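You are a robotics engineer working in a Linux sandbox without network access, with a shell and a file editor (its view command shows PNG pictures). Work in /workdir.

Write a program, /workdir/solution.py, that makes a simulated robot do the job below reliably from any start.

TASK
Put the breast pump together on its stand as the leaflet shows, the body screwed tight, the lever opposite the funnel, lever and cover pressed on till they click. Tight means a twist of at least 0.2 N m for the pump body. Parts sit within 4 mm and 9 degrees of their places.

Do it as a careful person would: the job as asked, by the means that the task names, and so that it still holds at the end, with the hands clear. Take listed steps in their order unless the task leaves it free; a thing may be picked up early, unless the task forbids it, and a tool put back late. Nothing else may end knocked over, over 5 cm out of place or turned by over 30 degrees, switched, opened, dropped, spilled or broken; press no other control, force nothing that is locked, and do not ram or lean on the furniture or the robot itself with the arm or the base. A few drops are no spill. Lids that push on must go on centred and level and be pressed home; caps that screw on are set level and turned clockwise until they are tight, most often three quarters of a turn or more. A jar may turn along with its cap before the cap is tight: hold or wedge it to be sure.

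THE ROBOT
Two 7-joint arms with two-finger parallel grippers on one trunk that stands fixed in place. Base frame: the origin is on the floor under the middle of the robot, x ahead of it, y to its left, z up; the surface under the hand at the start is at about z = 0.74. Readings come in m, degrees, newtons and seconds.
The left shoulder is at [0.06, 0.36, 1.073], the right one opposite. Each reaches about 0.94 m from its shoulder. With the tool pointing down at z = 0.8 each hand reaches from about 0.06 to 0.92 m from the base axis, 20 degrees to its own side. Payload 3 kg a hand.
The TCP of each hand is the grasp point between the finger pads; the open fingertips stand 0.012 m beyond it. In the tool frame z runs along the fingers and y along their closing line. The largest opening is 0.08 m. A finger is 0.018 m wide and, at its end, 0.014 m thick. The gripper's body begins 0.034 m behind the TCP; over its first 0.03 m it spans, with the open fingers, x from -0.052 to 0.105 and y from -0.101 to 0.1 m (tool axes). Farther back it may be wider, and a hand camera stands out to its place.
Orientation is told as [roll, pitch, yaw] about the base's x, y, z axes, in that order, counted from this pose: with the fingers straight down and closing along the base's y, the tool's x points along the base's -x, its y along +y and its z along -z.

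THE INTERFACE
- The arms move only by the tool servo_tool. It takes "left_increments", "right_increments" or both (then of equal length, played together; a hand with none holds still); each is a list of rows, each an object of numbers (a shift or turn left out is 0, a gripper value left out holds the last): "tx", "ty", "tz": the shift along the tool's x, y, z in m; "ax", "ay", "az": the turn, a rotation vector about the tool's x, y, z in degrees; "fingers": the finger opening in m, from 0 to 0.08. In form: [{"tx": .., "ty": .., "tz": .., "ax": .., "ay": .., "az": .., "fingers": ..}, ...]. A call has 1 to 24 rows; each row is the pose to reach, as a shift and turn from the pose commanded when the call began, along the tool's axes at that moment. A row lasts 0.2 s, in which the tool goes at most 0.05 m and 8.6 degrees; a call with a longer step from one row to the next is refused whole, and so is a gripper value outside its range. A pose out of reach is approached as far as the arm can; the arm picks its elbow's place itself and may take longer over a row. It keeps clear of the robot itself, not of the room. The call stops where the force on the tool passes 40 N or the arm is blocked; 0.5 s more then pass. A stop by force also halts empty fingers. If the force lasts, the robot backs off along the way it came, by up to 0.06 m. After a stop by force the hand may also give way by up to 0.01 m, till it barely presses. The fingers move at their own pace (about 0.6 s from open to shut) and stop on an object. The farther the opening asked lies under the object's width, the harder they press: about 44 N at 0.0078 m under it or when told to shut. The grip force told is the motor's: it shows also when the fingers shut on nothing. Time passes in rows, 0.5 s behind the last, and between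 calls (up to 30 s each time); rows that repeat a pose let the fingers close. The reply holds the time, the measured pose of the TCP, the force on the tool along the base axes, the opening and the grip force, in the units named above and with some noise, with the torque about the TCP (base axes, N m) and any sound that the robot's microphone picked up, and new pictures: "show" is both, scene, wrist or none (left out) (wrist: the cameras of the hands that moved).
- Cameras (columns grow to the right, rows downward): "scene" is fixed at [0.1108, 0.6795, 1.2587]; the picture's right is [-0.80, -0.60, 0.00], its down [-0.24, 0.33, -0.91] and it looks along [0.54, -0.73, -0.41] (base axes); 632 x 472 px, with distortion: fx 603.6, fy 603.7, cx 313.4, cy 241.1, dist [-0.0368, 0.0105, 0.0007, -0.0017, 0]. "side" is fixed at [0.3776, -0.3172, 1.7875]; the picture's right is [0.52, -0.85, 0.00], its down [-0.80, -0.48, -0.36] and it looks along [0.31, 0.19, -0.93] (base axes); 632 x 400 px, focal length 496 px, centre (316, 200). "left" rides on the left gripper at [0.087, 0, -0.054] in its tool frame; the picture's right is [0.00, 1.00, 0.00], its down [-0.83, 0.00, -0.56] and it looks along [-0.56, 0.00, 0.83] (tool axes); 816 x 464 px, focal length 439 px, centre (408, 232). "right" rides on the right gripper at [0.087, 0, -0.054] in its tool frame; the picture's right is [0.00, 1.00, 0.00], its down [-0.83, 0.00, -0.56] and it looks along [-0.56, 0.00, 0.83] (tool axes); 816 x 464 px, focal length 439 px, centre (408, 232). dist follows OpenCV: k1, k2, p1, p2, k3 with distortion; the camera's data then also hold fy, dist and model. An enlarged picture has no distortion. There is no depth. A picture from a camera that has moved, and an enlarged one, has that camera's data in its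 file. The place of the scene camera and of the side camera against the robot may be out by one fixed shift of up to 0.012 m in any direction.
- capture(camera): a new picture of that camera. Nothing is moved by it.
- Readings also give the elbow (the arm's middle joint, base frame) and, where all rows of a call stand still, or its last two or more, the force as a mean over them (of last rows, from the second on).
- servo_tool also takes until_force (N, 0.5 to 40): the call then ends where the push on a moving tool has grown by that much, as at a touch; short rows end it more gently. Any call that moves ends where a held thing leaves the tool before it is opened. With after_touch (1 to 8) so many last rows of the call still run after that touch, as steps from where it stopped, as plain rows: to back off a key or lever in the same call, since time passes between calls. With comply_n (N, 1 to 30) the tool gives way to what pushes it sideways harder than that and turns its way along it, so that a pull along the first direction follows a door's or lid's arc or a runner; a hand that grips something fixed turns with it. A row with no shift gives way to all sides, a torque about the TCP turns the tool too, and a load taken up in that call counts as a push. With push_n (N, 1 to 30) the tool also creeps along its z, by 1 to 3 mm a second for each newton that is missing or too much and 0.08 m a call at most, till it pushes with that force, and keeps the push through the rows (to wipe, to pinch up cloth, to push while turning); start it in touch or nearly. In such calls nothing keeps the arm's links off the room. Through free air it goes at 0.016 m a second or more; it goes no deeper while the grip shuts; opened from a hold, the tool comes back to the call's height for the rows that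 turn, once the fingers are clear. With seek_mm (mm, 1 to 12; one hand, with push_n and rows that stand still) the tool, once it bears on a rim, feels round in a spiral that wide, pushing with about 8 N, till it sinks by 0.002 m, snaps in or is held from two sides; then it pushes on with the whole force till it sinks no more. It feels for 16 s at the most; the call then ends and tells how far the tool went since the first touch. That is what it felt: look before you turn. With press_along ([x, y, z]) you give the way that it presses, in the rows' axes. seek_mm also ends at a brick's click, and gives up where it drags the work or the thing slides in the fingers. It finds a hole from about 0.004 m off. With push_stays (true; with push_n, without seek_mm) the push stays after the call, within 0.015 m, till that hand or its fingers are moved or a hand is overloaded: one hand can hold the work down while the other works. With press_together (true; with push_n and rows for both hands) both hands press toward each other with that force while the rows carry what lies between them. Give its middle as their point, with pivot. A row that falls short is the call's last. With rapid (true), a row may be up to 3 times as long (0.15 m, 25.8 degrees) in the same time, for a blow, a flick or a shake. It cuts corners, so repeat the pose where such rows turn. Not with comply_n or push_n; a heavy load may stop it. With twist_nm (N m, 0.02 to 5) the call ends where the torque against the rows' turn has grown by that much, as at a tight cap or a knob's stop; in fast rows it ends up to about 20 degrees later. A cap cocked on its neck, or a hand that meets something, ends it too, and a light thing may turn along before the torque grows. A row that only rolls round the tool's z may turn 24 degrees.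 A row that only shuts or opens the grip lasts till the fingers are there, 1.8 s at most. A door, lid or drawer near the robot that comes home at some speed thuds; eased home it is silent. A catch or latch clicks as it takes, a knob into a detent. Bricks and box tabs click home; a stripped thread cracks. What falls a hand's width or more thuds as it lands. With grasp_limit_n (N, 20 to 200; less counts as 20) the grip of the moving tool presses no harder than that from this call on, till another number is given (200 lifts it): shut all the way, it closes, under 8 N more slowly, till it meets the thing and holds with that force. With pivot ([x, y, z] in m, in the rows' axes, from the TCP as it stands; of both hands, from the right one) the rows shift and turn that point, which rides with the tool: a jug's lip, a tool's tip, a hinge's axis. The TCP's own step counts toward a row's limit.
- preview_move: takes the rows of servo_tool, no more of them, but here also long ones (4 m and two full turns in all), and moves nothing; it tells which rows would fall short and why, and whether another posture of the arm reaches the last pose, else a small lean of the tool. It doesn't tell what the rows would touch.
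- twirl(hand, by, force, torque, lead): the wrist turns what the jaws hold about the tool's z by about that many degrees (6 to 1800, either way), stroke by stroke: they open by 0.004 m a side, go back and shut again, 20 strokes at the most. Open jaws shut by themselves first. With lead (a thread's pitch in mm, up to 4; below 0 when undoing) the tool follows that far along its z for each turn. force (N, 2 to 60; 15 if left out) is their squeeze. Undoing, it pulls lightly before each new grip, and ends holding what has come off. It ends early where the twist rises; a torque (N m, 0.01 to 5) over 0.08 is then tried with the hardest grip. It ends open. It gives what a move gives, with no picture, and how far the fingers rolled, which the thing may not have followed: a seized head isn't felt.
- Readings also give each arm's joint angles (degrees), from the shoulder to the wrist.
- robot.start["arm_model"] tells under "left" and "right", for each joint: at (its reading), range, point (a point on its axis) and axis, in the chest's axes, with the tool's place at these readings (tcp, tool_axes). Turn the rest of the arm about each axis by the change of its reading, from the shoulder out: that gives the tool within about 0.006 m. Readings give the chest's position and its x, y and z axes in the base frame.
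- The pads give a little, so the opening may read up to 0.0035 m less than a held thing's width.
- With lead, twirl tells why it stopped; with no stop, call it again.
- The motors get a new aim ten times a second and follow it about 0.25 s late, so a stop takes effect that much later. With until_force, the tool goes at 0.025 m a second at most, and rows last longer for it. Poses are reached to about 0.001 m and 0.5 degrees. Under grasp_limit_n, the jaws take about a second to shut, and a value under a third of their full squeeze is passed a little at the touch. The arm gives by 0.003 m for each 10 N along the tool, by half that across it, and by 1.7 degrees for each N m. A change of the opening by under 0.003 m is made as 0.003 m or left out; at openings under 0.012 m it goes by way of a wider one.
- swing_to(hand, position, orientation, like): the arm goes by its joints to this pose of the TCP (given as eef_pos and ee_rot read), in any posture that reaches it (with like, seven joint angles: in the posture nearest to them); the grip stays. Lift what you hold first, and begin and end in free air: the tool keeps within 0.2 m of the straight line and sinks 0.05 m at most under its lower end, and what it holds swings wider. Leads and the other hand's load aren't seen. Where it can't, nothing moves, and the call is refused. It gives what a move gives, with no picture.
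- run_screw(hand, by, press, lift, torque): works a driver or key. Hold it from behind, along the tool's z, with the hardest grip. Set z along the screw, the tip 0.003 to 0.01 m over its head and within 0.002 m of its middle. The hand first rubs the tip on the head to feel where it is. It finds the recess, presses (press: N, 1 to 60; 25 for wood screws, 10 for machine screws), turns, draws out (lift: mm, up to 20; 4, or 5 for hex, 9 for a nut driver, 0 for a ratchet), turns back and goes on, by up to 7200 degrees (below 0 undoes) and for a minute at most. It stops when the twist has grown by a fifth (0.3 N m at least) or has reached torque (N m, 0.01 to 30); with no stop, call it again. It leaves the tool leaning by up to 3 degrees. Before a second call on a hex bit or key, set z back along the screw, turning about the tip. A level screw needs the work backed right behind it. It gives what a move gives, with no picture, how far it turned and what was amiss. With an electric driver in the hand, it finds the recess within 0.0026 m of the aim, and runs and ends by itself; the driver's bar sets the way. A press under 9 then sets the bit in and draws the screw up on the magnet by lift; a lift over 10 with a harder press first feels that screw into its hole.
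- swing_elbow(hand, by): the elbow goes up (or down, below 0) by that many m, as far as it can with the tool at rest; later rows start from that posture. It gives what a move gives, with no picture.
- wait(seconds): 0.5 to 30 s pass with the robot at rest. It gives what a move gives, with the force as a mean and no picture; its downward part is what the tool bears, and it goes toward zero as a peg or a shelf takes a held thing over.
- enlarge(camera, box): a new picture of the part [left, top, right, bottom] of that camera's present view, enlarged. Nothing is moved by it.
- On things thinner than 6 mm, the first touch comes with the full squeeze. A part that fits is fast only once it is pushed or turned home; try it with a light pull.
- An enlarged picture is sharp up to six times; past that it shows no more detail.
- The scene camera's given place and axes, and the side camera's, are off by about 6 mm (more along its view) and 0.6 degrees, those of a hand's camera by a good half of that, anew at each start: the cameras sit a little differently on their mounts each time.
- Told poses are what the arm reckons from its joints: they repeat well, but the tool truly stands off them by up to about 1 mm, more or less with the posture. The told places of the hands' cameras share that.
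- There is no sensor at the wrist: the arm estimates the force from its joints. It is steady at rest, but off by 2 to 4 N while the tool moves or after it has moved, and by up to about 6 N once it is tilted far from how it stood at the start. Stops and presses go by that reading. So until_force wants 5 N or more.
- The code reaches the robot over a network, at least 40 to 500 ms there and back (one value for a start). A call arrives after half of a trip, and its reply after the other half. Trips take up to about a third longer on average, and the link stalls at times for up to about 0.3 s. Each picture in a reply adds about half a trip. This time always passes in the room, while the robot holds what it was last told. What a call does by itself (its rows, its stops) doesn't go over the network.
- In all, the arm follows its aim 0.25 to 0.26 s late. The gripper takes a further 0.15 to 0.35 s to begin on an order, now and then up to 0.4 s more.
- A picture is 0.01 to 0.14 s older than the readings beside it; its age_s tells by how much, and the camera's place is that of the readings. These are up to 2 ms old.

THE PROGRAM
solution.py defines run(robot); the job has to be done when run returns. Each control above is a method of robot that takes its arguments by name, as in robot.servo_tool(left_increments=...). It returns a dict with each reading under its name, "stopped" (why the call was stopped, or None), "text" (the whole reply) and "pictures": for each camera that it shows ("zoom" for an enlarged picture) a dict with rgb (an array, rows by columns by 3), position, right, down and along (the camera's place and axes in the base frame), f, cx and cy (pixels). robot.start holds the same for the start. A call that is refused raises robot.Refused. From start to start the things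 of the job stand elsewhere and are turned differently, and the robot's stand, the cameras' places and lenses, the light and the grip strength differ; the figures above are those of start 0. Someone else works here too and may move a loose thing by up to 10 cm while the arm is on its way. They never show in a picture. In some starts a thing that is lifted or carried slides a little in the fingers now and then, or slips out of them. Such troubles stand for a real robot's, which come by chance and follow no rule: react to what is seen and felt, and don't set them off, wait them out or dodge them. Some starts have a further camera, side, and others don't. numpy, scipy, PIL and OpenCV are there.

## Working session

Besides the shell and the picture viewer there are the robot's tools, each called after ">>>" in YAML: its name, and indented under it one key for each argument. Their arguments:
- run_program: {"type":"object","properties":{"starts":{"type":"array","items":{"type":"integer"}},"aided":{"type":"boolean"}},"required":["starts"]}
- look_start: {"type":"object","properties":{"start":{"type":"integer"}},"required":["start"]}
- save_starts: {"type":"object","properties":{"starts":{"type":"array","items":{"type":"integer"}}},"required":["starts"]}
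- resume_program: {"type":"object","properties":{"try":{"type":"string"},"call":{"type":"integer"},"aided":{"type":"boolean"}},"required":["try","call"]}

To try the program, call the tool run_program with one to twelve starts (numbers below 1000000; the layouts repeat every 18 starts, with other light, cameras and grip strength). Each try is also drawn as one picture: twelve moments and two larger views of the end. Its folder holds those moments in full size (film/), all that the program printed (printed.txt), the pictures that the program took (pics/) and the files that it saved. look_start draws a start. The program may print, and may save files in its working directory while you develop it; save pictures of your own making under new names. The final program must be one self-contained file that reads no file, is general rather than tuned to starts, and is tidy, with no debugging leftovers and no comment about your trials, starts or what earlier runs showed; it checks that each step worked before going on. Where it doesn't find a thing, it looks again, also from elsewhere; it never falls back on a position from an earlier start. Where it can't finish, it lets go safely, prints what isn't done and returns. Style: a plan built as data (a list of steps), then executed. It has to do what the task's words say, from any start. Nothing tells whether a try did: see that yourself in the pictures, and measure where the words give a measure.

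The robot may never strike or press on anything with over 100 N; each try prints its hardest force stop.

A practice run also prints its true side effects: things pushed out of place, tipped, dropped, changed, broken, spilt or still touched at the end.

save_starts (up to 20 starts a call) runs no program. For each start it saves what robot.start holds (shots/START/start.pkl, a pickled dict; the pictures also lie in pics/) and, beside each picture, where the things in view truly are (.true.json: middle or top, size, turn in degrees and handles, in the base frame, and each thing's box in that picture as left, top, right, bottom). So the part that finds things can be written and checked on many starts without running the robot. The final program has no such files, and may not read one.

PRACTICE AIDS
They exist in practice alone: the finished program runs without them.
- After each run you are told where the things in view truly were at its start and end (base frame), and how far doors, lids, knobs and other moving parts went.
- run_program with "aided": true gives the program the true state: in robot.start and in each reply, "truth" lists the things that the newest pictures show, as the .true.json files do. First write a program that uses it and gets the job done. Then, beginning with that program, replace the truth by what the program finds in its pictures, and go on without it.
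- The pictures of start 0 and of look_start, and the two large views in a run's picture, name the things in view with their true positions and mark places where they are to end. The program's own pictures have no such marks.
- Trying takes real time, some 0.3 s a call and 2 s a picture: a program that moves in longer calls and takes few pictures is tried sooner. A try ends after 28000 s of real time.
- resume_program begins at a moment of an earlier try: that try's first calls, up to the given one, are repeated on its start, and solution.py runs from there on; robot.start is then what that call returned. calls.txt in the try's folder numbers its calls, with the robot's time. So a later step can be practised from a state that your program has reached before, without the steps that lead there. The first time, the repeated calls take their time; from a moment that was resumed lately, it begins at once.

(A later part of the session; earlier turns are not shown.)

```bash
cd /workdir && cat src/h_fetch.py src/f_hand.py
```

```text
# ------------------------------------------------------------------ getting a part into the right hand

def runs(costs):
    """For each grasp, the least cost among those that differ from it only by the turn round the band."""
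    return np.repeat(costs.reshape(-1, len(SPINS)).min(1), len(SPINS))


def cheapest(choices):
    return min(choices, key=lambda choice: choice[0], default=[np.inf])


class Handling(Bench):
    def holder(self):
        return next((hand for hand in self.hands if hand.load), None)

    def taking(self, hand, name, wanted=0):
        """What it costs, for each grasp that has a finite cost in `wanted`, to take a part from where it lies."""
        part, grasps = self.things[name], grasps_of(name)
        tools = part.pose @ grasps.poses
        slant, roll = angle(tools[:, :3, 2], -Z), np.abs(90 - angle(tools[:, :3, 1], Z))
        costs = np.where((slant < 62) & (roll < 40), (slant / 35) ** 2 + (roll / 20) ** 2, np.inf)
        costs += grasps.costs + np.where(np.isfinite(wanted), 0, np.inf) + 6 * hand.unseen(part.shape, grasps.poses) ** 2
        return self.appraise(hand, tools, opened(grasps.widths), costs, self.cloud(part))

    def setting(self, hand, name, goals):
        """What it costs, for each grasp, to set a part in its place. Several goals differ only by their spin."""
        grasps, cloud = grasps_of(name), self.cloud(self.things[name])
        costs = self.appraise(hand, goals[0] @ grasps.poses, eased(grasps.widths), grasps.seating, cloud, 0)[1]
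        return (runs(costs) if len(goals) > 1 else costs) + grasps.costs

    def bringing(self, hand, goals, costs=0):
        """The least cost of putting the load at one of the goals, the tool's pose there and the posture before it."""
        tools = goals @ inv(hand.hold)
        joints, costs = self.appraise(hand, tools, eased(hand.girth), costs + np.zeros(len(tools)), self.cloud(), -3 * MM)
        return cheapest(zip(costs + np.abs(joints - hand.joints).max(1) / 300, tools, joints))

    def fetch(self, name, goals, hands):
        """Gets a part into one of the hands so that it can be set at a goal. Returns that hand, its pose and posture."""
        grasps = grasps_of(name)
        for _ in range(8):
            setting = {hand: self.setting(hand, name, goals) if hand in hands else grasps.costs + np.inf
                       for hand in self.hands}
            hand = self.holder() or self.pick(name, setting)
            if hand:
                held = hand.hold @ grasps.poses[np.isfinite(setting[hand])]
                cost, tool, joints = self.bringing(hand, goals)
                if np.isfinite(cost) and ((norm(held[:, :3, 3]) < 0.015) & (angle(held[:, :3, 2], Z) < 25)).any():
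                    return hand, tool, joints
                if not self.hand_over(hand, name, setting[hand.other]):
                    self.put_aside(hand)
        raise Setback(f"no good hold on the {name} was found")

    def pick(self, name, setting):
        """Picks a part up: to set it in its place, else to pass it on, else to lay it somewhere handier."""
        part, grasps, choices = self.things[name], grasps_of(name), []
        for hand in self.hands:
            joints, costs = self.taking(hand, name, setting[hand])
            k = np.argmin(costs + setting[hand])
            choices.append((costs[k] + setting[hand][k], hand, k, joints[k]))
        for hand in self.hands if cheapest(choices)[0] > 12 else ():
            joints, costs = self.taking(hand, name)
            order = np.argsort(costs)[:np.isfinite(costs).sum()]
            choices += [(20 + costs[k], hand, k, joints[k]) for k in order[:1]]
            for k in order[grasps.poses[order, 2, 2] > -0.6][:120]:
                taken = self.alongside(name, grasps.poses[k], grasps.widths[k], setting[hand.other]).min()
                choices.append((4 + costs[k] + taken, hand, k, joints[k]))
        cost, hand, k, joints = cheapest(choices)
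        log("fetch", name, hand.name, cost, grasps.widths[k], grasps.poses[k][:3, 3] * 1000, grasps.poses[k][:3, 2], [s.min() for s in setting.values()])
        if not np.isfinite(cost):
            raise Unreachable(f"the {name} can't be reached")
        self.travel(hand, backed(part.pose @ grasps.poses[k], HOVER), joints, opened(grasps.widths[k]))
        if not self.inspect(hand, part):
            return None
        self.close_on(hand, part.pose @ grasps.poses[k], grasps.widths[k], part.shape)
        hand.take_on(part)
        up = Z if part.points[:, 2].min() < TABLE + 0.08 else part.pose[:3, 2]
        hand.move(frame(0.012 * up) @ hand.aim, 6 * MM)
        hand.move(hand.arm.toward(hand.aim, hand.joints, 0.05 * up)[0], 0.02)
        self.check_load(hand, self.close_views([hand], part.points))
        return hand

    def close_on(self, hand, tool, width, shape):
        hand.move(backed(tool, 0.04), opening=opened(width))
        stopped = hand.slide(tool, 5 * MM, until_force=14)
        if stopped and not close_to(hand.tool, tool, 3, 3):
            raise Setback(f"the {hand.name} hand met something on its way to a part")
        hand.grip(width, shape)
        log("grip", hand.width * 1000, width * 1000, difference(tool, hand.tool)[0] * 1000, _S["last"][hand.name + "_grasp_force"])
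        if not (0.3 if shape.soft else 0.6) * width - 2 * MM < hand.width < width + 9 * MM:
            hand.open(opened(width))
            raise Setback(f"the {hand.name} hand didn't get hold of a part")

    def check_load(self, hand, views):
        """Measures how the load sits in the fingers."""
        part, tool = hand.load, hand.tool
        slips = [np.eye(4)] + [turn(tool[:3, 1], tilt, tool[:3, 3]) for tilt in (-12, 12, -25, 25, -45, 45)]
        slips += [frame(sign * 6 * MM * tool[:3, k]) for k in (0, 2) for sign in (-1, 1)]
        slips += [turn(tool[:3, k], tilt, tool[:3, 3]) for k in (0, 2) for tilt in (-15, 15)]
        found = refit([part], LOOSE, views, self.things.values(), slips)
        log("in hand", found, difference(hand.hold, inv(hand.tool) @ part.pose)[0] * 1000, difference(hand.hold, inv(hand.tool) @ part.pose)[1], shot(views, [part], self))
        if found < 0.33:
            raise Setback("the part in the hand can't be made out")
        hand.take_on(part)

    def alongside(self, name, held, width, costs):
        """Adds to the grasps' costs how near they bring the gripper to one that holds the part already."""
        grasps, costs = grasps_of(name), np.where(costs < costs.min() + 3, costs, np.inf)
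        holder = thinned(np.vstack([thing.points for thing in gripper(held, width)]), 7 * MM)
        for back in (0, 0.03):
            live = np.isfinite(costs)
            room = finger_room(backed(grasps.poses[live], back), opened(grasps.widths[live]), holder).min(0)
            costs[live] += np.where(room > 6 * MM, 6 * np.exp(-np.abs(room) / 0.008), np.inf)
        return costs

    def meeting(self, giver, grasp):
        """Where the giver holds its load out so that the other hand can take it by the grasp."""
        taker, held = giver.other, inv(giver.hold)
        across = unit(held[:3, 2] - grasp[:3, 2])
        shared = unit(np.cross(across, np.cross(held[:3, 2] + grasp[:3, 2] + 0.01 * held[:3, 0], across)))
        local = inv(frame(giver.load.shape.centre, np.c_[np.cross(across, shared), across, shared]))
        level = frame(rotation=np.c_[giver.side * X, -giver.side * Y, -Z])
        turns = np.array([turn(Z, yaw) @ turn(X, roll) @ turn(Y, pitch) @ level @ local
                          for yaw, roll, pitch in box((-30, 0, 30), (-25, 0, 25), (-50, -25, 0, 20))])
        obstacles = cKDTree(self.cloud())
        spots = [spot_ for spot_ in box((0.44, 0.53, 0.62), (-0.18, -0.09, 0, 0.09, 0.18), (0.9, 0.97, 1.08))
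                 if obstacles.query(spot_)[0] > 0.11]
        poses = np.concatenate([frame(spot_) @ turns for spot_ in spots])
        tools = poses @ held, poses @ grasp
        (giving, one), (taking, two) = giver.arm.solve(tools[0]), taker.arm.solve(tools[1])
        costs = one + two + taker.arm.solve(backed(tools[1], HOVER), taking)[1] / 4 + 8 * poses[:, 2, 3]
        for k in np.argsort(costs)[:min(600, np.isfinite(costs).sum())]:
            if (giver.arm.gaps(giving[[k]], taker.cloud(taking[k])) > 0.04
                    and self.clearances(giver, giving[[k]], obstacles) > 0.045
                    and self.clearances(taker, taking[[k]], obstacles) > 0.045):
                log("meeting", costs[k], poses[k][:3, 3], giving[k], taking[k])
                return tools[0][k], giving[k], taking[k]
        return None

    def hand_over(self, giver, name, setting):
        """Passes the load to the other hand, if that can then set it in its place. Tells whether it did."""
        taker, part, grasps = giver.other, giver.load, grasps_of(name)
        costs = self.alongside(name, inv(giver.hold), giver.girth, setting)
        cost, grasp, width = cheapest(zip(costs, grasps.poses, grasps.widths))
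        log("hand over", cost, grasp[:3, 0])
        meeting = np.isfinite(cost) and self.meeting(giver, grasp)
        if not meeting:
            return False
        tool, giving, taking = meeting
        self.travel(giver, tool, giving)
        giver.busy = True
        self.travel(taker, backed(part.pose @ grasp, HOVER), taking, opened(width))
        self.check_load(giver, self.close_views([giver, taker], part.points))
        self.close_on(taker, part.pose @ grasp, width, part.shape)
        giver.open(opened(giver.girth))
        taker.take_on(part)
        giver.draw_back(HOVER)
        self.check_load(taker, self.close_views([taker, giver], part.points))
        return True

    def free_spot(self, part):
        """A place on the table that both arms reach well, with room round it."""
        spots = np.vstack([part.centre[:2], np.mgrid[0.38:0.76:0.01, -0.26:0.27:0.01].reshape(2, -1).T])
        free = cKDTree(self.cloud(part)[:, :2]).query(spots)[0]
        inland = ndimage.map_coordinates(self.table_top, ((spots - CORNER) / CELL).T[::-1], order=0)
        reach = np.max([norm(spots - hand.arm.points[0, :2]) for hand in self.hands], axis=0)
        merit = (np.minimum(free, 0.15) + 0.3 * np.minimum(inland, 0.15) - 1.5 * norm(spots - (0.55, 0)) ** 2
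                 - 3 * np.maximum(reach - 0.73, 0) - (np.minimum(free, inland) < part.shape.radius + 0.015))
        merit[0] += 0.025
        return frame(np.r_[spots[np.argmax(merit)], TABLE])

    def lay_down(self, hand, tool, joints):
        """Lowers the load till the table bears it, and lets go."""
        part = hand.load
        self.travel(hand, frame(0.07 * Z) @ tool, joints)
        unloaded = hand.force
        hand.move(frame(0.025 * Z) @ tool, 0.015)
        hand.slide(tool, 4 * MM, until_force=14)
        self.push(hand, -Z, 5, unloaded, hand.tool[2, 3] - tool[2, 3] + 3 * MM)
        hand.let_go()
        part.pose = frame((TABLE - part.points[:, 2].min()) * Z) @ part.pose

    def put_aside(self, hand):
        """Lays the load on a free spot: upright if it can, else in another rest, else as it hangs."""
        shape, spot_ = hand.load.shape, self.free_spot(hand.load)
        hanging = frame(rotation=FINGERS_DOWN) @ hand.hold
        hanging = frame(-np.r_[spot(hanging, shape.centre)[:2], carry(hanging, shape.points)[:, 2].min()]) @ hanging
        rests = [(12, hanging)] + [(3 * (rest[2, 2] < 0.999), rest @ spin) for rest in shape.rests
                                   for spin in (SPINS if shape.round and abs(rest[2, 2]) < 0.999 else SPINS[:1])]
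        goals = np.concatenate([spot_ @ SPINS[::4] @ rest for _, rest in rests])
        slant = angle((goals @ inv(hand.hold))[:, :3, 2], -Z)
        costs = np.repeat([cost for cost, _ in rests], len(SPINS[::4])) + np.where(slant < 65, (slant / 35) ** 2, np.inf)
        cost, tool, joints = self.bringing(hand, goals, costs)
        log("aside", cost, spot_[:3, 3])
        if not np.isfinite(cost):
            raise Setback("there is no room to put a part down")
        self.lay_down(hand, tool, joints)

    def push(self, hand, direction, force, unloaded, farthest):
        """Leans along a direction till the arm bears that force or something clicks."""
        start, clicks = hand.tool[:3, 3], self.clicks
        for _ in range(25):
            missing, gone = force - (unloaded - hand.force) @ direction, (hand.tool[:3, 3] - start) @ direction
            log("push", force - missing, gone * 1000, "give", (hand.aim - hand.tool)[:3, 3] @ direction * 1000, hand.force - unloaded, hand.width * 1000)
            if missing < 2 or gone > farthest or self.clicks > clicks:
                break
            goal = frame(min(0.33 * missing, 3) * MM * direction) @ hand.aim
            if hand.servo(straight(hand.aim, goal, 2 * MM) + [goal] * 2):
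                break


# ------------------------------------------------------------------ the hands

HOVER = 0.075


class Setback(Exception):
    """Something didn't go as planned. The step is tried again after a fresh look."""


class Unreachable(Setback):
    """No hand can take a part from where it lies."""


class Refusal(Setback):
    """The robot refused a call, and nothing moved."""


def straight(start, end, stride):
    shift, spin = difference(start, end)
    count = int(max(norm(shift) / stride, norm(spin) / min(8, 600 * stride))) + 1
    return [start @ twist(np.r_[shift, spin * DEG] * (k + 1) / count) for k in range(count)]


def between(start, end, step):
    return np.linspace(start, end, int(np.abs(end - start).max() / step) + 2)[1:]


def close_to(pose, other, millimetres, degrees):
    shift, spin = difference(pose, other)
    return norm(shift) < millimetres * MM and norm(spin) < degrees


class Hand:
    """An arm with its gripper and its camera.

    `aim` is the pose last commanded and `tool` the one read. `load` is the part carried, `hold` its pose in the
    tool's axes, and `girth` the free width of what is gripped. A hand that is `busy` doesn't make way.
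    """

    def __init__(self, call, name, start):
        self.call, self.name, self.side = call, name, 1 if name == "left" else -1
        self.arm = Arm(start["arm_model"][name], frame(start["chest position"], np.transpose(start["chest axes"])))
        self.camera, self.other, self.busy = Camera(), None, False
        self.load, self.hold, self.girth = None, None, 0
        self.read(start)
        self.aim = self.tool
        self.finder = View(start["pictures"][name], self.camera)
        self.eye = inv(self.tool) @ self.finder.told

    def read(self, reply):
        position, angles, self.joints, self.width, self.force, self.torque = (
            np.array(reply[f"{self.name}_{key}"], float)
            for key in ("eef_pos", "ee_rot", "joint angles", "grip_width", "contact_force", "ft_torque"))
        self.force = np.array(reply.get(f"{self.name}_mean force", self.force), float)
        self.tool = tool_pose(position, angles)
        if self.load:
            self.load.pose = self.tool @ self.hold
            if self.load.shape.soft:
                squeezed = min((self.width + 0.5 * MM) / self.girth, 1)
                self.load.squash = inv(self.hold) @ np.diag([1, squeezed, 1, 1]) @ self.hold

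    def take_on(self, thing):
        self.load, self.hold = thing, inv(self.tool) @ thing.pose

    def forget(self):
        if self.load:
            self.load.squash = np.eye(4)
        self.load = None

    def servo(self, poses, opening=None, **options):
        """Runs through the poses, a row each. Returns why the arm stopped early, or None."""
        for first in range(0, len(poses), 20):
            batch = poses[first:first + 20]
            rows = [dict(zip(("tx", "ty", "tz", "ax", "ay", "az"), np.concatenate(difference(self.aim, pose)).tolist()))
                    for pose in batch]
            if opening is not None:
                rows[0]["fingers"] = float(opening)
            stopped = self.call("servo_tool", **{f"{self.name}_increments": rows}, **options)["stopped"]
            if stopped:
                return stopped
            self.aim = batch[-1]
        return None

    def slide(self, goal, stride=0.03, **options):
        return self.servo(straight(self.aim, goal, stride), **options)

    def move(self, goal, stride=0.03, **options):
        """Goes straight to a pose in free air."""
        for _ in range(3):
            stopped = self.slide(goal, stride, **options)
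            if stopped:
                raise Setback(f"the {self.name} arm was stopped: {stopped}")
            if close_to(self.tool, goal, 2, 1):
                return
            self.servo([self.aim])
            if close_to(self.tool, goal, 2, 1):
                return
            self.aim = self.tool
        if not close_to(self.tool, goal, 5, 2.5):
            raise Setback(f"the {self.name} arm fell short")

    def go(self, joints):
        """Goes to a posture. Rows let the elbow wander when the tool turns far, so such ways are swung."""
        tools = self.arm.tools(between(self.joints, joints, 1.5))
        far = not close_to(self.tool, tools[-1], 500, 20) or abs(joints[2] - self.joints[2]) > 15
        try:
            stopped = self.swing(tools[-1], joints) if far else self.follow(tools)
        except Refusal:
            stopped = self.follow(tools)
        if stopped:
            raise Setback(f"the {self.name} arm was stopped: {stopped}")

    def swing(self, tool, joints):
        stopped = self.call("swing_to", hand=self.name, position=tool[:3, 3].tolist(),
                            orientation=tool_angles(tool).tolist(), like=joints.tolist())["stopped"]
        self.aim = self.tool if stopped else tool
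        return stopped

    def follow(self, tools):
        rows = [self.aim]
        for tool, following in zip(tools, [*tools[1:], None]):
            if following is None or not close_to(rows[-1], following, 39, 7.9):
                rows += straight(rows[-1], tool, 0.04)
        return self.servo(rows[1:])

    def grip(self, girth, shape):
        self.girth = girth
        self.servo([self.aim], 0, grasp_limit_n=30 if shape.soft else 200)

    def open(self, width):
        self.forget()
        self.girth = 0
        self.servo([self.aim], width)

    def draw_back(self, distance):
        self.slide(self.arm.behind(self.aim, self.joints, 0.02)[0], 0.01)
        self.slide(self.arm.behind(self.aim, self.joints, distance - 0.02)[0])
        self.busy = False

    def let_go(self, distance=HOVER, opening=0):
        """Takes the strain off the arm, opens the fingers and draws them back."""
        if not close_to(self.aim, self.tool, 1, 1):
            self.slide(self.tool, 3 * MM)
        self.open(max(opening, eased(self.girth), eased(self.width + 2 * MM)))
        self.draw_back(distance)

    def hull(self):
        """Points on the gripper and its load, in the tool's axes."""
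        points = [thing.points for thing in gripper(np.eye(4), self.width)]
        if self.load:
            points.append(carry(self.hold, self.load.shape.points))
        return thinned(np.vstack(points), 0.02)

    def cloud(self, joints=None):
        """Points on the whole arm, as it stands or in another posture."""
        joints = np.atleast_2d(self.joints if joints is None else joints)
        ball = unit(np.array([corner for corner in box(*[(-1, 0, 1)] * 3) if any(corner)], float))
        links = self.arm.spheres(joints)[:, :, None] + Arm.RADII[:, None, None] * ball
        return np.vstack([links.reshape(-1, 3), carry(self.arm.tools(joints), self.hull()).reshape(-1, 3)])

    def unseen(self, shape, grasps):
        """For each grasp, the share of the shape that would be out of the camera's view."""
        local = carry(inv(grasps @ self.eye), shape.points[::len(shape.points) // 40])
        return (np.abs(local[..., :2]) * self.finder.f > local[..., 2:] * self.finder.size / 2).any(-1).mean(1)

    def as_view(self, picture, play):
        return View(picture, self.camera, fingers(self.tool, self.width) + gripper(self.other.tool, self.other.width), play)

    def look(self):
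        return self.as_view(self.call("capture", camera=self.name)["pictures"][self.name], POSTURE)

    def zoom(self, points, border=12 * MM, play=FIXED):
        """An enlarged view of some points."""
        self.finder.told, self.finder.nudge, size = self.tool @ self.eye, np.eye(4), self.finder.size
        pixels, depth = self.finder.project(points)
        spread = border * self.finder.f / np.median(depth)
        low, high = np.clip(pixels.min(0) - spread, 0, size), np.clip(pixels.max(0) + spread, 0, size)
        span = size * np.clip(((high - low) / size).max(), 1 / 6, 1)
        corner = np.clip((low + high - span) / 2, 0, size - span)
        reply = self.call("enlarge", camera=self.name, box=np.r_[corner, corner + span].astype(int).tolist())
        return self.as_view(reply["pictures"]["zoom"], play)
```

```bash
cd /workdir && cat src/a_geometry.py src/b_shapes.py
```

```text
"""Puts the breast pump together on its stand.

The parts are known by their shapes. Both hand cameras survey the table, and the outlines of the
shapes are fitted to the pictures. Grasps, hand-overs and arm postures are chosen by testing
candidates for reach and clearance. PLAN, at the end of the file, lists the leaflet's steps.
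Lengths are in metres, except in the tables of shapes, where they are in millimetres.
"""
import itertools
from contextlib import suppress
from dataclasses import dataclass, field
from functools import cache, cached_property

import cv2
import numpy as np
from scipy import ndimage
from scipy.sparse.csgraph import dijkstra
from scipy.spatial import ConvexHull, cKDTree
from scipy.spatial.transform import Rotation

MM = 1e-3
DEG = np.pi / 180
TABLE = 0.74
X, Y, Z = np.eye(3)


# ------------------------------------------------------------------ frames

def norm(v):
    return np.linalg.norm(v, axis=-1)


def unit(v):
    return v / np.maximum(norm(v), 1e-12)[..., None]


def frame(position=(0, 0, 0), rotation=np.eye(3)):
    pose = np.eye(4)
    pose[:3, :3], pose[:3, 3] = rotation, position
    return pose


def turn(axis, degrees, about=(0, 0, 0)):
    rotation = Rotation.from_rotvec(np.asarray(axis, float) * degrees * DEG).as_matrix()
    return frame(about - rotation @ about, rotation)


def twist(six, about=(0, 0, 0)):
    """A shift and a rotation vector (radians) about a point, as a frame."""
    return frame(six[:3]) @ turn(six[3:], 1 / DEG, about)


def inv(pose):
    return np.linalg.inv(pose)


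def carry(pose, points):
    """Points moved by one pose, or by each of a stack of poses."""
    return points @ np.swapaxes(pose[..., :3, :3], -1, -2) + pose[..., None, :3, 3]


def spot(pose, point):
    return pose[..., :3, :3] @ point + pose[..., :3, 3]


def angle(a, b):
    return np.degrees(np.arccos(np.clip((unit(a) * unit(b)).sum(-1), -1, 1)))


def turn_onto(a, b, about=(0, 0, 0)):
    """The least turn that takes direction a to direction b."""
    axis = np.cross(a, b)
    if norm(axis) < 1e-9:
        axis = np.cross(a, X if abs(a[0]) < 0.9 else Y)
    return turn(unit(axis), angle(a, b), about)


def upright(pose):
    return turn_onto(pose[:3, 2], Z, pose[:3, 3]) @ pose


def difference(start, end):
    """Shift and rotation vector (degrees) from one pose to another, in the first one's axes."""
    step = inv(start) @ end
    return step[:3, 3], Rotation.from_matrix(step[:3, :3]).as_rotvec(degrees=True)


def bearing(direction):
    return np.degrees(np.arctan2(direction[..., 1], direction[..., 0]))


def wrap(degrees):
    return (degrees + 180) % 360 - 180


def fractions(length, step):
    count = max(1, int(round(length / step)))
    return (np.arange(count) + 0.5) / count


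# ------------------------------------------------------------------ solids

class Lathe:
    """A profile of (radius, height) pairs, counter-clockwise, swept round the z axis."""

    def __init__(self, profile, place=np.eye(4), rings=True):
        self.profile = np.array(profile, float) * MM
        self.place, self.back, self.rings = place, inv(place), rings
        self.side = np.roll(self.profile, -1, 0) - self.profile
        self.normal = unit(self.side[:, ::-1] * [1, -1])

    def distance(self, points):
        local = carry(self.back, points)
        r = np.hypot(local[..., 0], local[..., 1])[..., None] - self.profile[:, 0] + 1e-9
        z = local[..., 2, None] - self.profile[:, 1]
        dr, dz = self.side.T
        along = np.clip((r * dr + z * dz) / (dr * dr + dz * dz), 0, 1)
        crossed = ((z >= 0) != (z >= dz)) & ((r * dz - z * dr) * dz < 0)
        return np.hypot(r - along * dr, z - along * dz).min(-1) * (1 - 2 * (crossed.sum(-1) % 2))

    def surface(self, step):
        rings = []
        for start, side in zip(self.profile, self.side):
            for share in np.arange(0, 1, 1 / np.ceil(norm(side) / step)):
                r, z = start + share * side
                if r > 0:
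                    a = 2 * np.pi * fractions(max(2 * np.pi * r, 8 * step), step)
                    rings.append(np.c_[r * np.cos(a), r * np.sin(a), np.full(len(a), z)])
        return carry(self.place, np.vstack(rings))

    def chunks(self):
        """Sets of points whose convex hulls make up the solid."""
        a = 2 * np.pi * fractions(20, 1)
        rings = [carry(self.place, np.c_[r * np.cos(a), r * np.sin(a), np.full(len(a), z)]) for r, z in self.profile]
        return [np.vstack([rings[k - 1], rings[k]]) for k in range(len(rings)) if self.side[k - 1, 1] > 0]

    def outline(self, eye, step):
        """Points on the edges that face the eye, their tangents and their outward directions."""
        eye = spot(self.back, eye)
        found = [np.zeros((0, 9))]
        for k, (r, z) in enumerate(self.profile):
            before, after = self.normal[k - 1], self.normal[k]
            if r > 0 and self.rings:
                a = 2 * np.pi * fractions(2 * np.pi * r, step)
                out = np.c_[np.cos(a), np.sin(a), 0 * a]
                faces = [n[0] * (out @ eye - r) + n[1] * (eye[2] - z) > 0 for n in (before, after)]
                convex = before[0] * after[1] - before[1] * after[0] > 0
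                sharp = before @ after < 0.6
                seen = convex & ((faces[0] != faces[1]) | (sharp & faces[0]))
                lift = unit(before + after)
                found.append(np.c_[r * out + z * Z, np.cross(Z, out), lift[0] * out + lift[1] * Z][seen])
            if after[0] > 0.2:
                cosine = (r - after[1] * (eye[2] - z) / after[0]) / max(np.hypot(*eye[:2]), 1e-9)
                line = (r, z) + fractions(norm(self.side[k]), step)[:, None] * self.side[k]
                for sign in (-1, 1) if abs(cosine) < 0.98 else ():
                    a = np.arctan2(eye[1], eye[0]) + sign * np.arccos(cosine)
                    plane = np.array([[np.cos(a), np.sin(a), 0], Z])
                    found.append(np.c_[line @ plane, np.tile(np.r_[self.side[k] @ plane, after @ plane], (len(line), 1))])
        found = np.vstack(found)
        axes = self.place[:3, :3].T
        return np.c_[carry(self.place, found[:, :3]), unit(found[:, 3:6] @ axes), unit(found[:, 6:] @ axes)]

    def hides(self, points, eye):
        p = carry(self.back, points)
        d = spot(self.back, eye) - p
        nr, nz = self.normal.T
        rest, slope = (self.normal * self.profile).sum(1) - nz * p[:, 2:], nz * d[:, 2:]
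        dd, pd, pp = ((u[:, :2] * v[:, :2]).sum(1)[:, None] for u, v in ((d, d), (p, d), (p, p)))
        a, b, c = nr ** 2 * dd - slope ** 2 + 1e-30, nr ** 2 * pd + rest * slope, nr ** 2 * pp - rest ** 2
        root = np.sqrt(np.maximum(b * b - a * c, 0))
        hidden = np.zeros(len(p), bool)
        for t in (np.clip((-b - root) / a, 0, 1), np.clip((-b + root) / a, 0, 1)):
            r = np.sqrt(np.maximum(pp + t * (2 * pd + t * dd), 0)) - self.profile[:, 0]
            z = p[:, 2:] + t * d[:, 2:] - self.profile[:, 1]
            along = (r * self.side[:, 0] + z * self.side[:, 1]) / (self.side ** 2).sum(1)
            hidden |= ((t > 0) & (np.abs(r * nr + z * nz) < 1e-5) & (along >= 0) & (along <= 1)).any(1)
        return hidden


class Hull:
    """The convex hull of some corners."""

    def __init__(self, corners):
        self.corners = np.array(corners, float) * MM
        hull = ConvexHull(self.corners)
        self.triangles = self.corners[hull.simplices]
        self.planes = np.unique(hull.equations.round(7), axis=0)
        self.edges = []
        for i, neighbours in enumerate(hull.neighbors):
            for k, j in enumerate(neighbours):
                normals = hull.equations[[i, j], :3]
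                if i < j and normals[0] @ normals[1] < 0.999:
                    self.edges.append((self.corners[np.delete(hull.simplices[i], k)], normals))

    def distance(self, points):
        return (points @ self.planes[:, :3].T + self.planes[:, 3]).max(-1)

    def surface(self, step):
        points = []
        for a, b, c in self.triangles:
            count = int(max(norm(a - b), norm(b - c), norm(c - a)) / step) + 1
            i, j = np.triu_indices(count + 1)
            points.append(a + np.outer(i / count, b - a) + np.outer(1 - j / count, c - a))
        points = np.vstack([self.corners] + points)
        return points[np.unique((points / step).round(), axis=0, return_index=True)[1]]

    def chunks(self):
        return [self.corners]

    def outline(self, eye, step):
        found = [np.zeros((0, 9))]
        for (a, b), normals in self.edges:
            if (normals @ (eye - a) > 0).any():
                line = a + np.outer(fractions(norm(b - a), step), b - a)
                found.append(np.c_[line, np.tile(np.r_[unit(b - a), unit(normals.sum(0))], (len(line), 1))])
        return np.vstack(found)

    def hides(self, points, eye):
        start = points @ self.planes[:, :3].T + self.planes[:, 3]
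        change = self.planes[:, :3] @ eye + self.planes[:, 3] - start
        t = -start / np.where(change == 0, 1e-12, change)
        return np.where(change < 0, t, 0).max(1, initial=0) < np.where(change >= 0, t, 1).min(1, initial=1)


def box(x, y, z):
    return list(itertools.product(x, y, z))


def band(line, thickness, width):
    """An oval rod along a line of (x, z) points."""
    line = np.array([(x, 0, z) for x, z in line], float)
    oval = np.diag([1, width / thickness, 1, 1])
    return [Lathe([(0, 0), (thickness / 2, 0), (thickness / 2, norm(b - a)), (0, norm(b - a))],
                  frame(a * MM) @ turn_onto(Z, b - a) @ oval, rings=False) for a, b in zip(line, line[1:])]


@dataclass(eq=False)
class Shape:
    pieces: list
    colour: str = ""
    round: bool = True
    step: float = 2 * MM
    soft: bool = False

    def distance(self, points):
        return np.min([piece.distance(points) for piece in self.pieces], axis=0)

    def hides(self, points, eye):
        ray, offset = unit(eye - points), self.centre - points
        closest = np.maximum((offset * ray).sum(1), 0)[:, None] * ray
        near = np.flatnonzero(norm(offset - closest) < self.radius)
        hidden = np.zeros(len(points), bool)
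        for piece in self.pieces if len(near) else ():
            hidden[near] |= piece.hides(points[near], eye)
        return hidden

    def outline(self, eye, spacing=1):
        found = np.vstack([piece.outline(eye, self.step * spacing) for piece in self.pieces])
        found = found[~self.hides(found[:, :3] + 0.3 * MM * found[:, 6:], eye)]
        return found[:, :3], found[:, 3:6]

    @cached_property
    def points(self):
        return np.vstack([piece.surface(2 * self.step) for piece in self.pieces])

    @cached_property
    def grid(self):
        cell = self.step * 0.7
        low, high = self.points.min(0) - 20 * cell, self.points.max(0) + 20 * cell
        nodes = np.stack(np.meshgrid(*(np.arange(a, b, cell) for a, b in zip(low, high)), indexing="ij"), axis=-1)
        return low, cell, np.array([self.distance(layer) for layer in nodes], np.float32)

    def field(self, points):
        """The distance, read from a table; it levels off far from the shape."""
        low, cell, distances = self.grid
        return ndimage.map_coordinates(distances, ((points - low) / cell).T, order=1, cval=19 * cell)

    @cached_property
    def chunks(self):
        return [chunk for piece in self.pieces for chunk in piece.chunks()]

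    @cached_property
    def centre(self):
        return (self.points.min(0) + self.points.max(0)) / 2

    @cached_property
    def radius(self):
        return norm(self.points - self.centre).max() + MM

    @cached_property
    def rests(self):
        """Poses in which the shape can lie on a plane through the origin, the upright one first."""
        points = np.vstack([piece.surface(self.step / 2) for piece in self.pieces])
        corners = points[ConvexHull(points).vertices] - points.mean(0)
        downs = np.array([spot(turn(Z, 360 * share) @ turn(Y, slope), -Z) for slope in range(0, 181, 3)
                          for share in fractions(0 if self.round else 120 * np.sin(slope * DEG), 1)])
        heights = (downs @ corners.T).max(1)
        rests = []
        for k, near in enumerate(cKDTree(downs).query_ball_point(downs, 0.13 if self.round else 0.4)):
            if near[np.argmin(heights[near])] == k:
                pose = turn_onto(downs[k], -Z)
                rests.append(frame(-np.r_[spot(pose, self.centre)[:2], carry(pose, points)[:, 2].min()]) @ pose)
        return rests


@dataclass(eq=False)
class Thing:
    """A shape in its place. `squash` is how a grip deforms it, in its own axes."""
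    shape: Shape
    pose: np.ndarray
    squash: np.ndarray = field(default_factory=lambda: np.eye(4))

    @property
    def centre(self):
        return spot(self.pose, self.shape.centre)

    @property
    def points(self):
        return carry(self.pose, self.shape.points)

    def distance(self, points):
        return self.shape.distance(carry(inv(self.pose), points))

    def hides(self, points, eye):
        back = inv(self.pose)
        return self.shape.hides(carry(back, points), spot(back, eye))


# ------------------------------------------------------------------ the parts

PORT = frame(np.array([52, 0, 69.2]) * MM) @ turn(Y, 45)
HANDLE = [(-23.2, 15.9), (-37, 15.1), (-48.8, 7), (-57, -9.6), (-61, -33.6), (-60.5, -55), (-63.7, -72)]

SHAPES = {
    "leaflet": Shape([Hull(box((-96, -92), (-210, 210), (3,)) + box((64, 68), (-210, 210), (265,))),
                      Hull(box((-94, 96), (-210, 210), (0, 2)))], "white", round=False, step=6 * MM),
    "block": Shape([Hull(box((-28, 28), (-90, 90), (0, 22)))], "wood", round=False, step=3 * MM),
    "post": Shape([Hull(box((-34, 34), (-38, 38), (0, 8))), Lathe([(0, 8), (21, 8), (21, 92), (19.5, 94), (0, 94)])],
                  "wood", round=False, step=2.5 * MM),
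    "stand": Shape([Lathe([(0, 0), (57.8, 0), (57.9, 6.5), (32, 10), (32, 44.6), (30.8, 46), (29.5, 46), (27.1, 42.5),
                           (27.1, 12), (0, 12)])], "purple", step=3 * MM),
    "bottle": Shape([Lathe([(0, 0), (23.5, 0), (26.5, 3.3), (26.5, 68.5), (25.2, 71.5), (18.5, 80), (18.5, 94), (16, 94),
                            (16, 80), (0, 80)])], "white", soft=True),
    "valve": Shape([Lathe([(0, 0), (13.7, 0), (15.2, 2), (15.2, 12), (18, 12), (18, 14), (8, 14), (8, 23.5), (5.9, 24),
                           (5.9, 3), (0, 3)])], "yellow", step=1.5 * MM),
    "body": Shape([Lathe([(20, 0), (23.4, 0), (23.4, 16.7), (22, 18), (13, 18), (13, 58), (25, 58), (25, 70), (22, 70),
                          (22, 80), (18.9, 80), (18.9, 62), (9, 62), (9, 16), (20, 16)]),
                   Lathe([(0, -56.5), (12.5, -56.5), (12.5, -20), (13.4, -20), (13.4, 0), (11.7, 0), (10.1, -2.5),
                          (10.1, -20), (0, -20)], PORT)], "white", round=False),
    "diaphragm": Shape([Lathe([(0, 0), (16.3, 0), (18.2, 2.5), (18.2, 16), (21.5, 16), (21.5, 23), (20.5, 24),
                               (16.4, 24), (14, 19.7), (14, 4.3), (0, 4.3)])], "green", soft=True),
    "stem": Shape([Lathe([(0, 0), (13.3, 0), (13.3, 3), (6, 3), (6, 41.2), (3.7, 45.7), (0, 45.7)])],
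                  "yellow", step=1.5 * MM),
    "lever": Shape([Lathe([(23.4, 0), (25.5, 0), (25.5, 21.3), (24, 22.8), (6.8, 22.8), (6.8, 19), (22.3, 19), (22.3, 2)])]
                   + band(HANDLE, 8.2, 16), "purple", round=False),
    "funnel": Shape([Lathe([(7.4, 0), (8.5, 0), (9.8, 2), (9.8, 18), (12.5, 18), (12.5, 30.5), (27.9, 51), (29.9, 51),
                            (29.9, 53), (27.9, 53), (27.9, 59), (26, 59), (26, 53), (7.4, 29)])], "white"),
    "cushion": Shape([Lathe([(4.5, 0), (5.9, 0), (6.8, 1.6), (6.8, 14), (24.4, 37.4), (24.4, 44), (22, 44), (22, 40),
                             (4.5, 17)])], "pink", soft=True),
    "cover": Shape([Lathe([(28.5, 0), (31, 0), (31, 9), (30, 10), (9, 10), (9, 22), (7.5, 24), (0, 24), (0, 7),
                           (28.5, 7)])], "white"),
}
FIXTURES = ("leaflet", "block", "post")
PERCHES = {"lever": [frame((21 * MM, 0, 75 * MM))]}

# The gripper in the tool's axes. A finger is drawn with its pad at y = 0.
PAD = Shape([Hull(box((-8.4, 8.4), (0, 9.5), (-5.2, 9.7)) + box((-6.1, 6.1), (0, 9.5), (12,)))], step=0.7 * MM)
FINGER = Shape([Hull(box((-9, 9), (0, 14.5), (-5.5, 10)) + box((-7, 7), (0, 14.5), (12,))),
                Hull(box((-9, 9), (8.5, 16), (-5.5,)) + box((-10.5, 10.5), (12, 26), (-21, -36)))])
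PALM = Shape([Hull(box((-18, 18), (-101, 101), (-34,)) + box((-27, 27), (-104, 104), (-80, -102))),
              Hull(box((-53, -27), (-22, 22), (-84, -44))),
              Hull(box((72,), (-14, 14), (-62,)) + box((94,), (-14, 14), (-46,)) + box((108,), (-14, 14), (-67,))
                   + box((87,), (-14, 14), (-83,))),
              Hull(box((82,), (-7, 7), (-76, -64)) + box((25,), (-7, 7), (-102, -90))),
              Lathe([(0, -150), (46, -150), (46, -100), (33, -92), (0, -92)]),
              Hull(box((-25, 25), (-90, 90), (-135, -102)))], step=4 * MM)


def fingers(tool, width, shape=FINGER):
    return [Thing(shape, tool @ turn(Z, side) @ frame(Y * width / 2)) for side in (0, 180)]


def gripper(tool, width):
    return fingers(tool, width) + [Thing(PALM, tool)]
```

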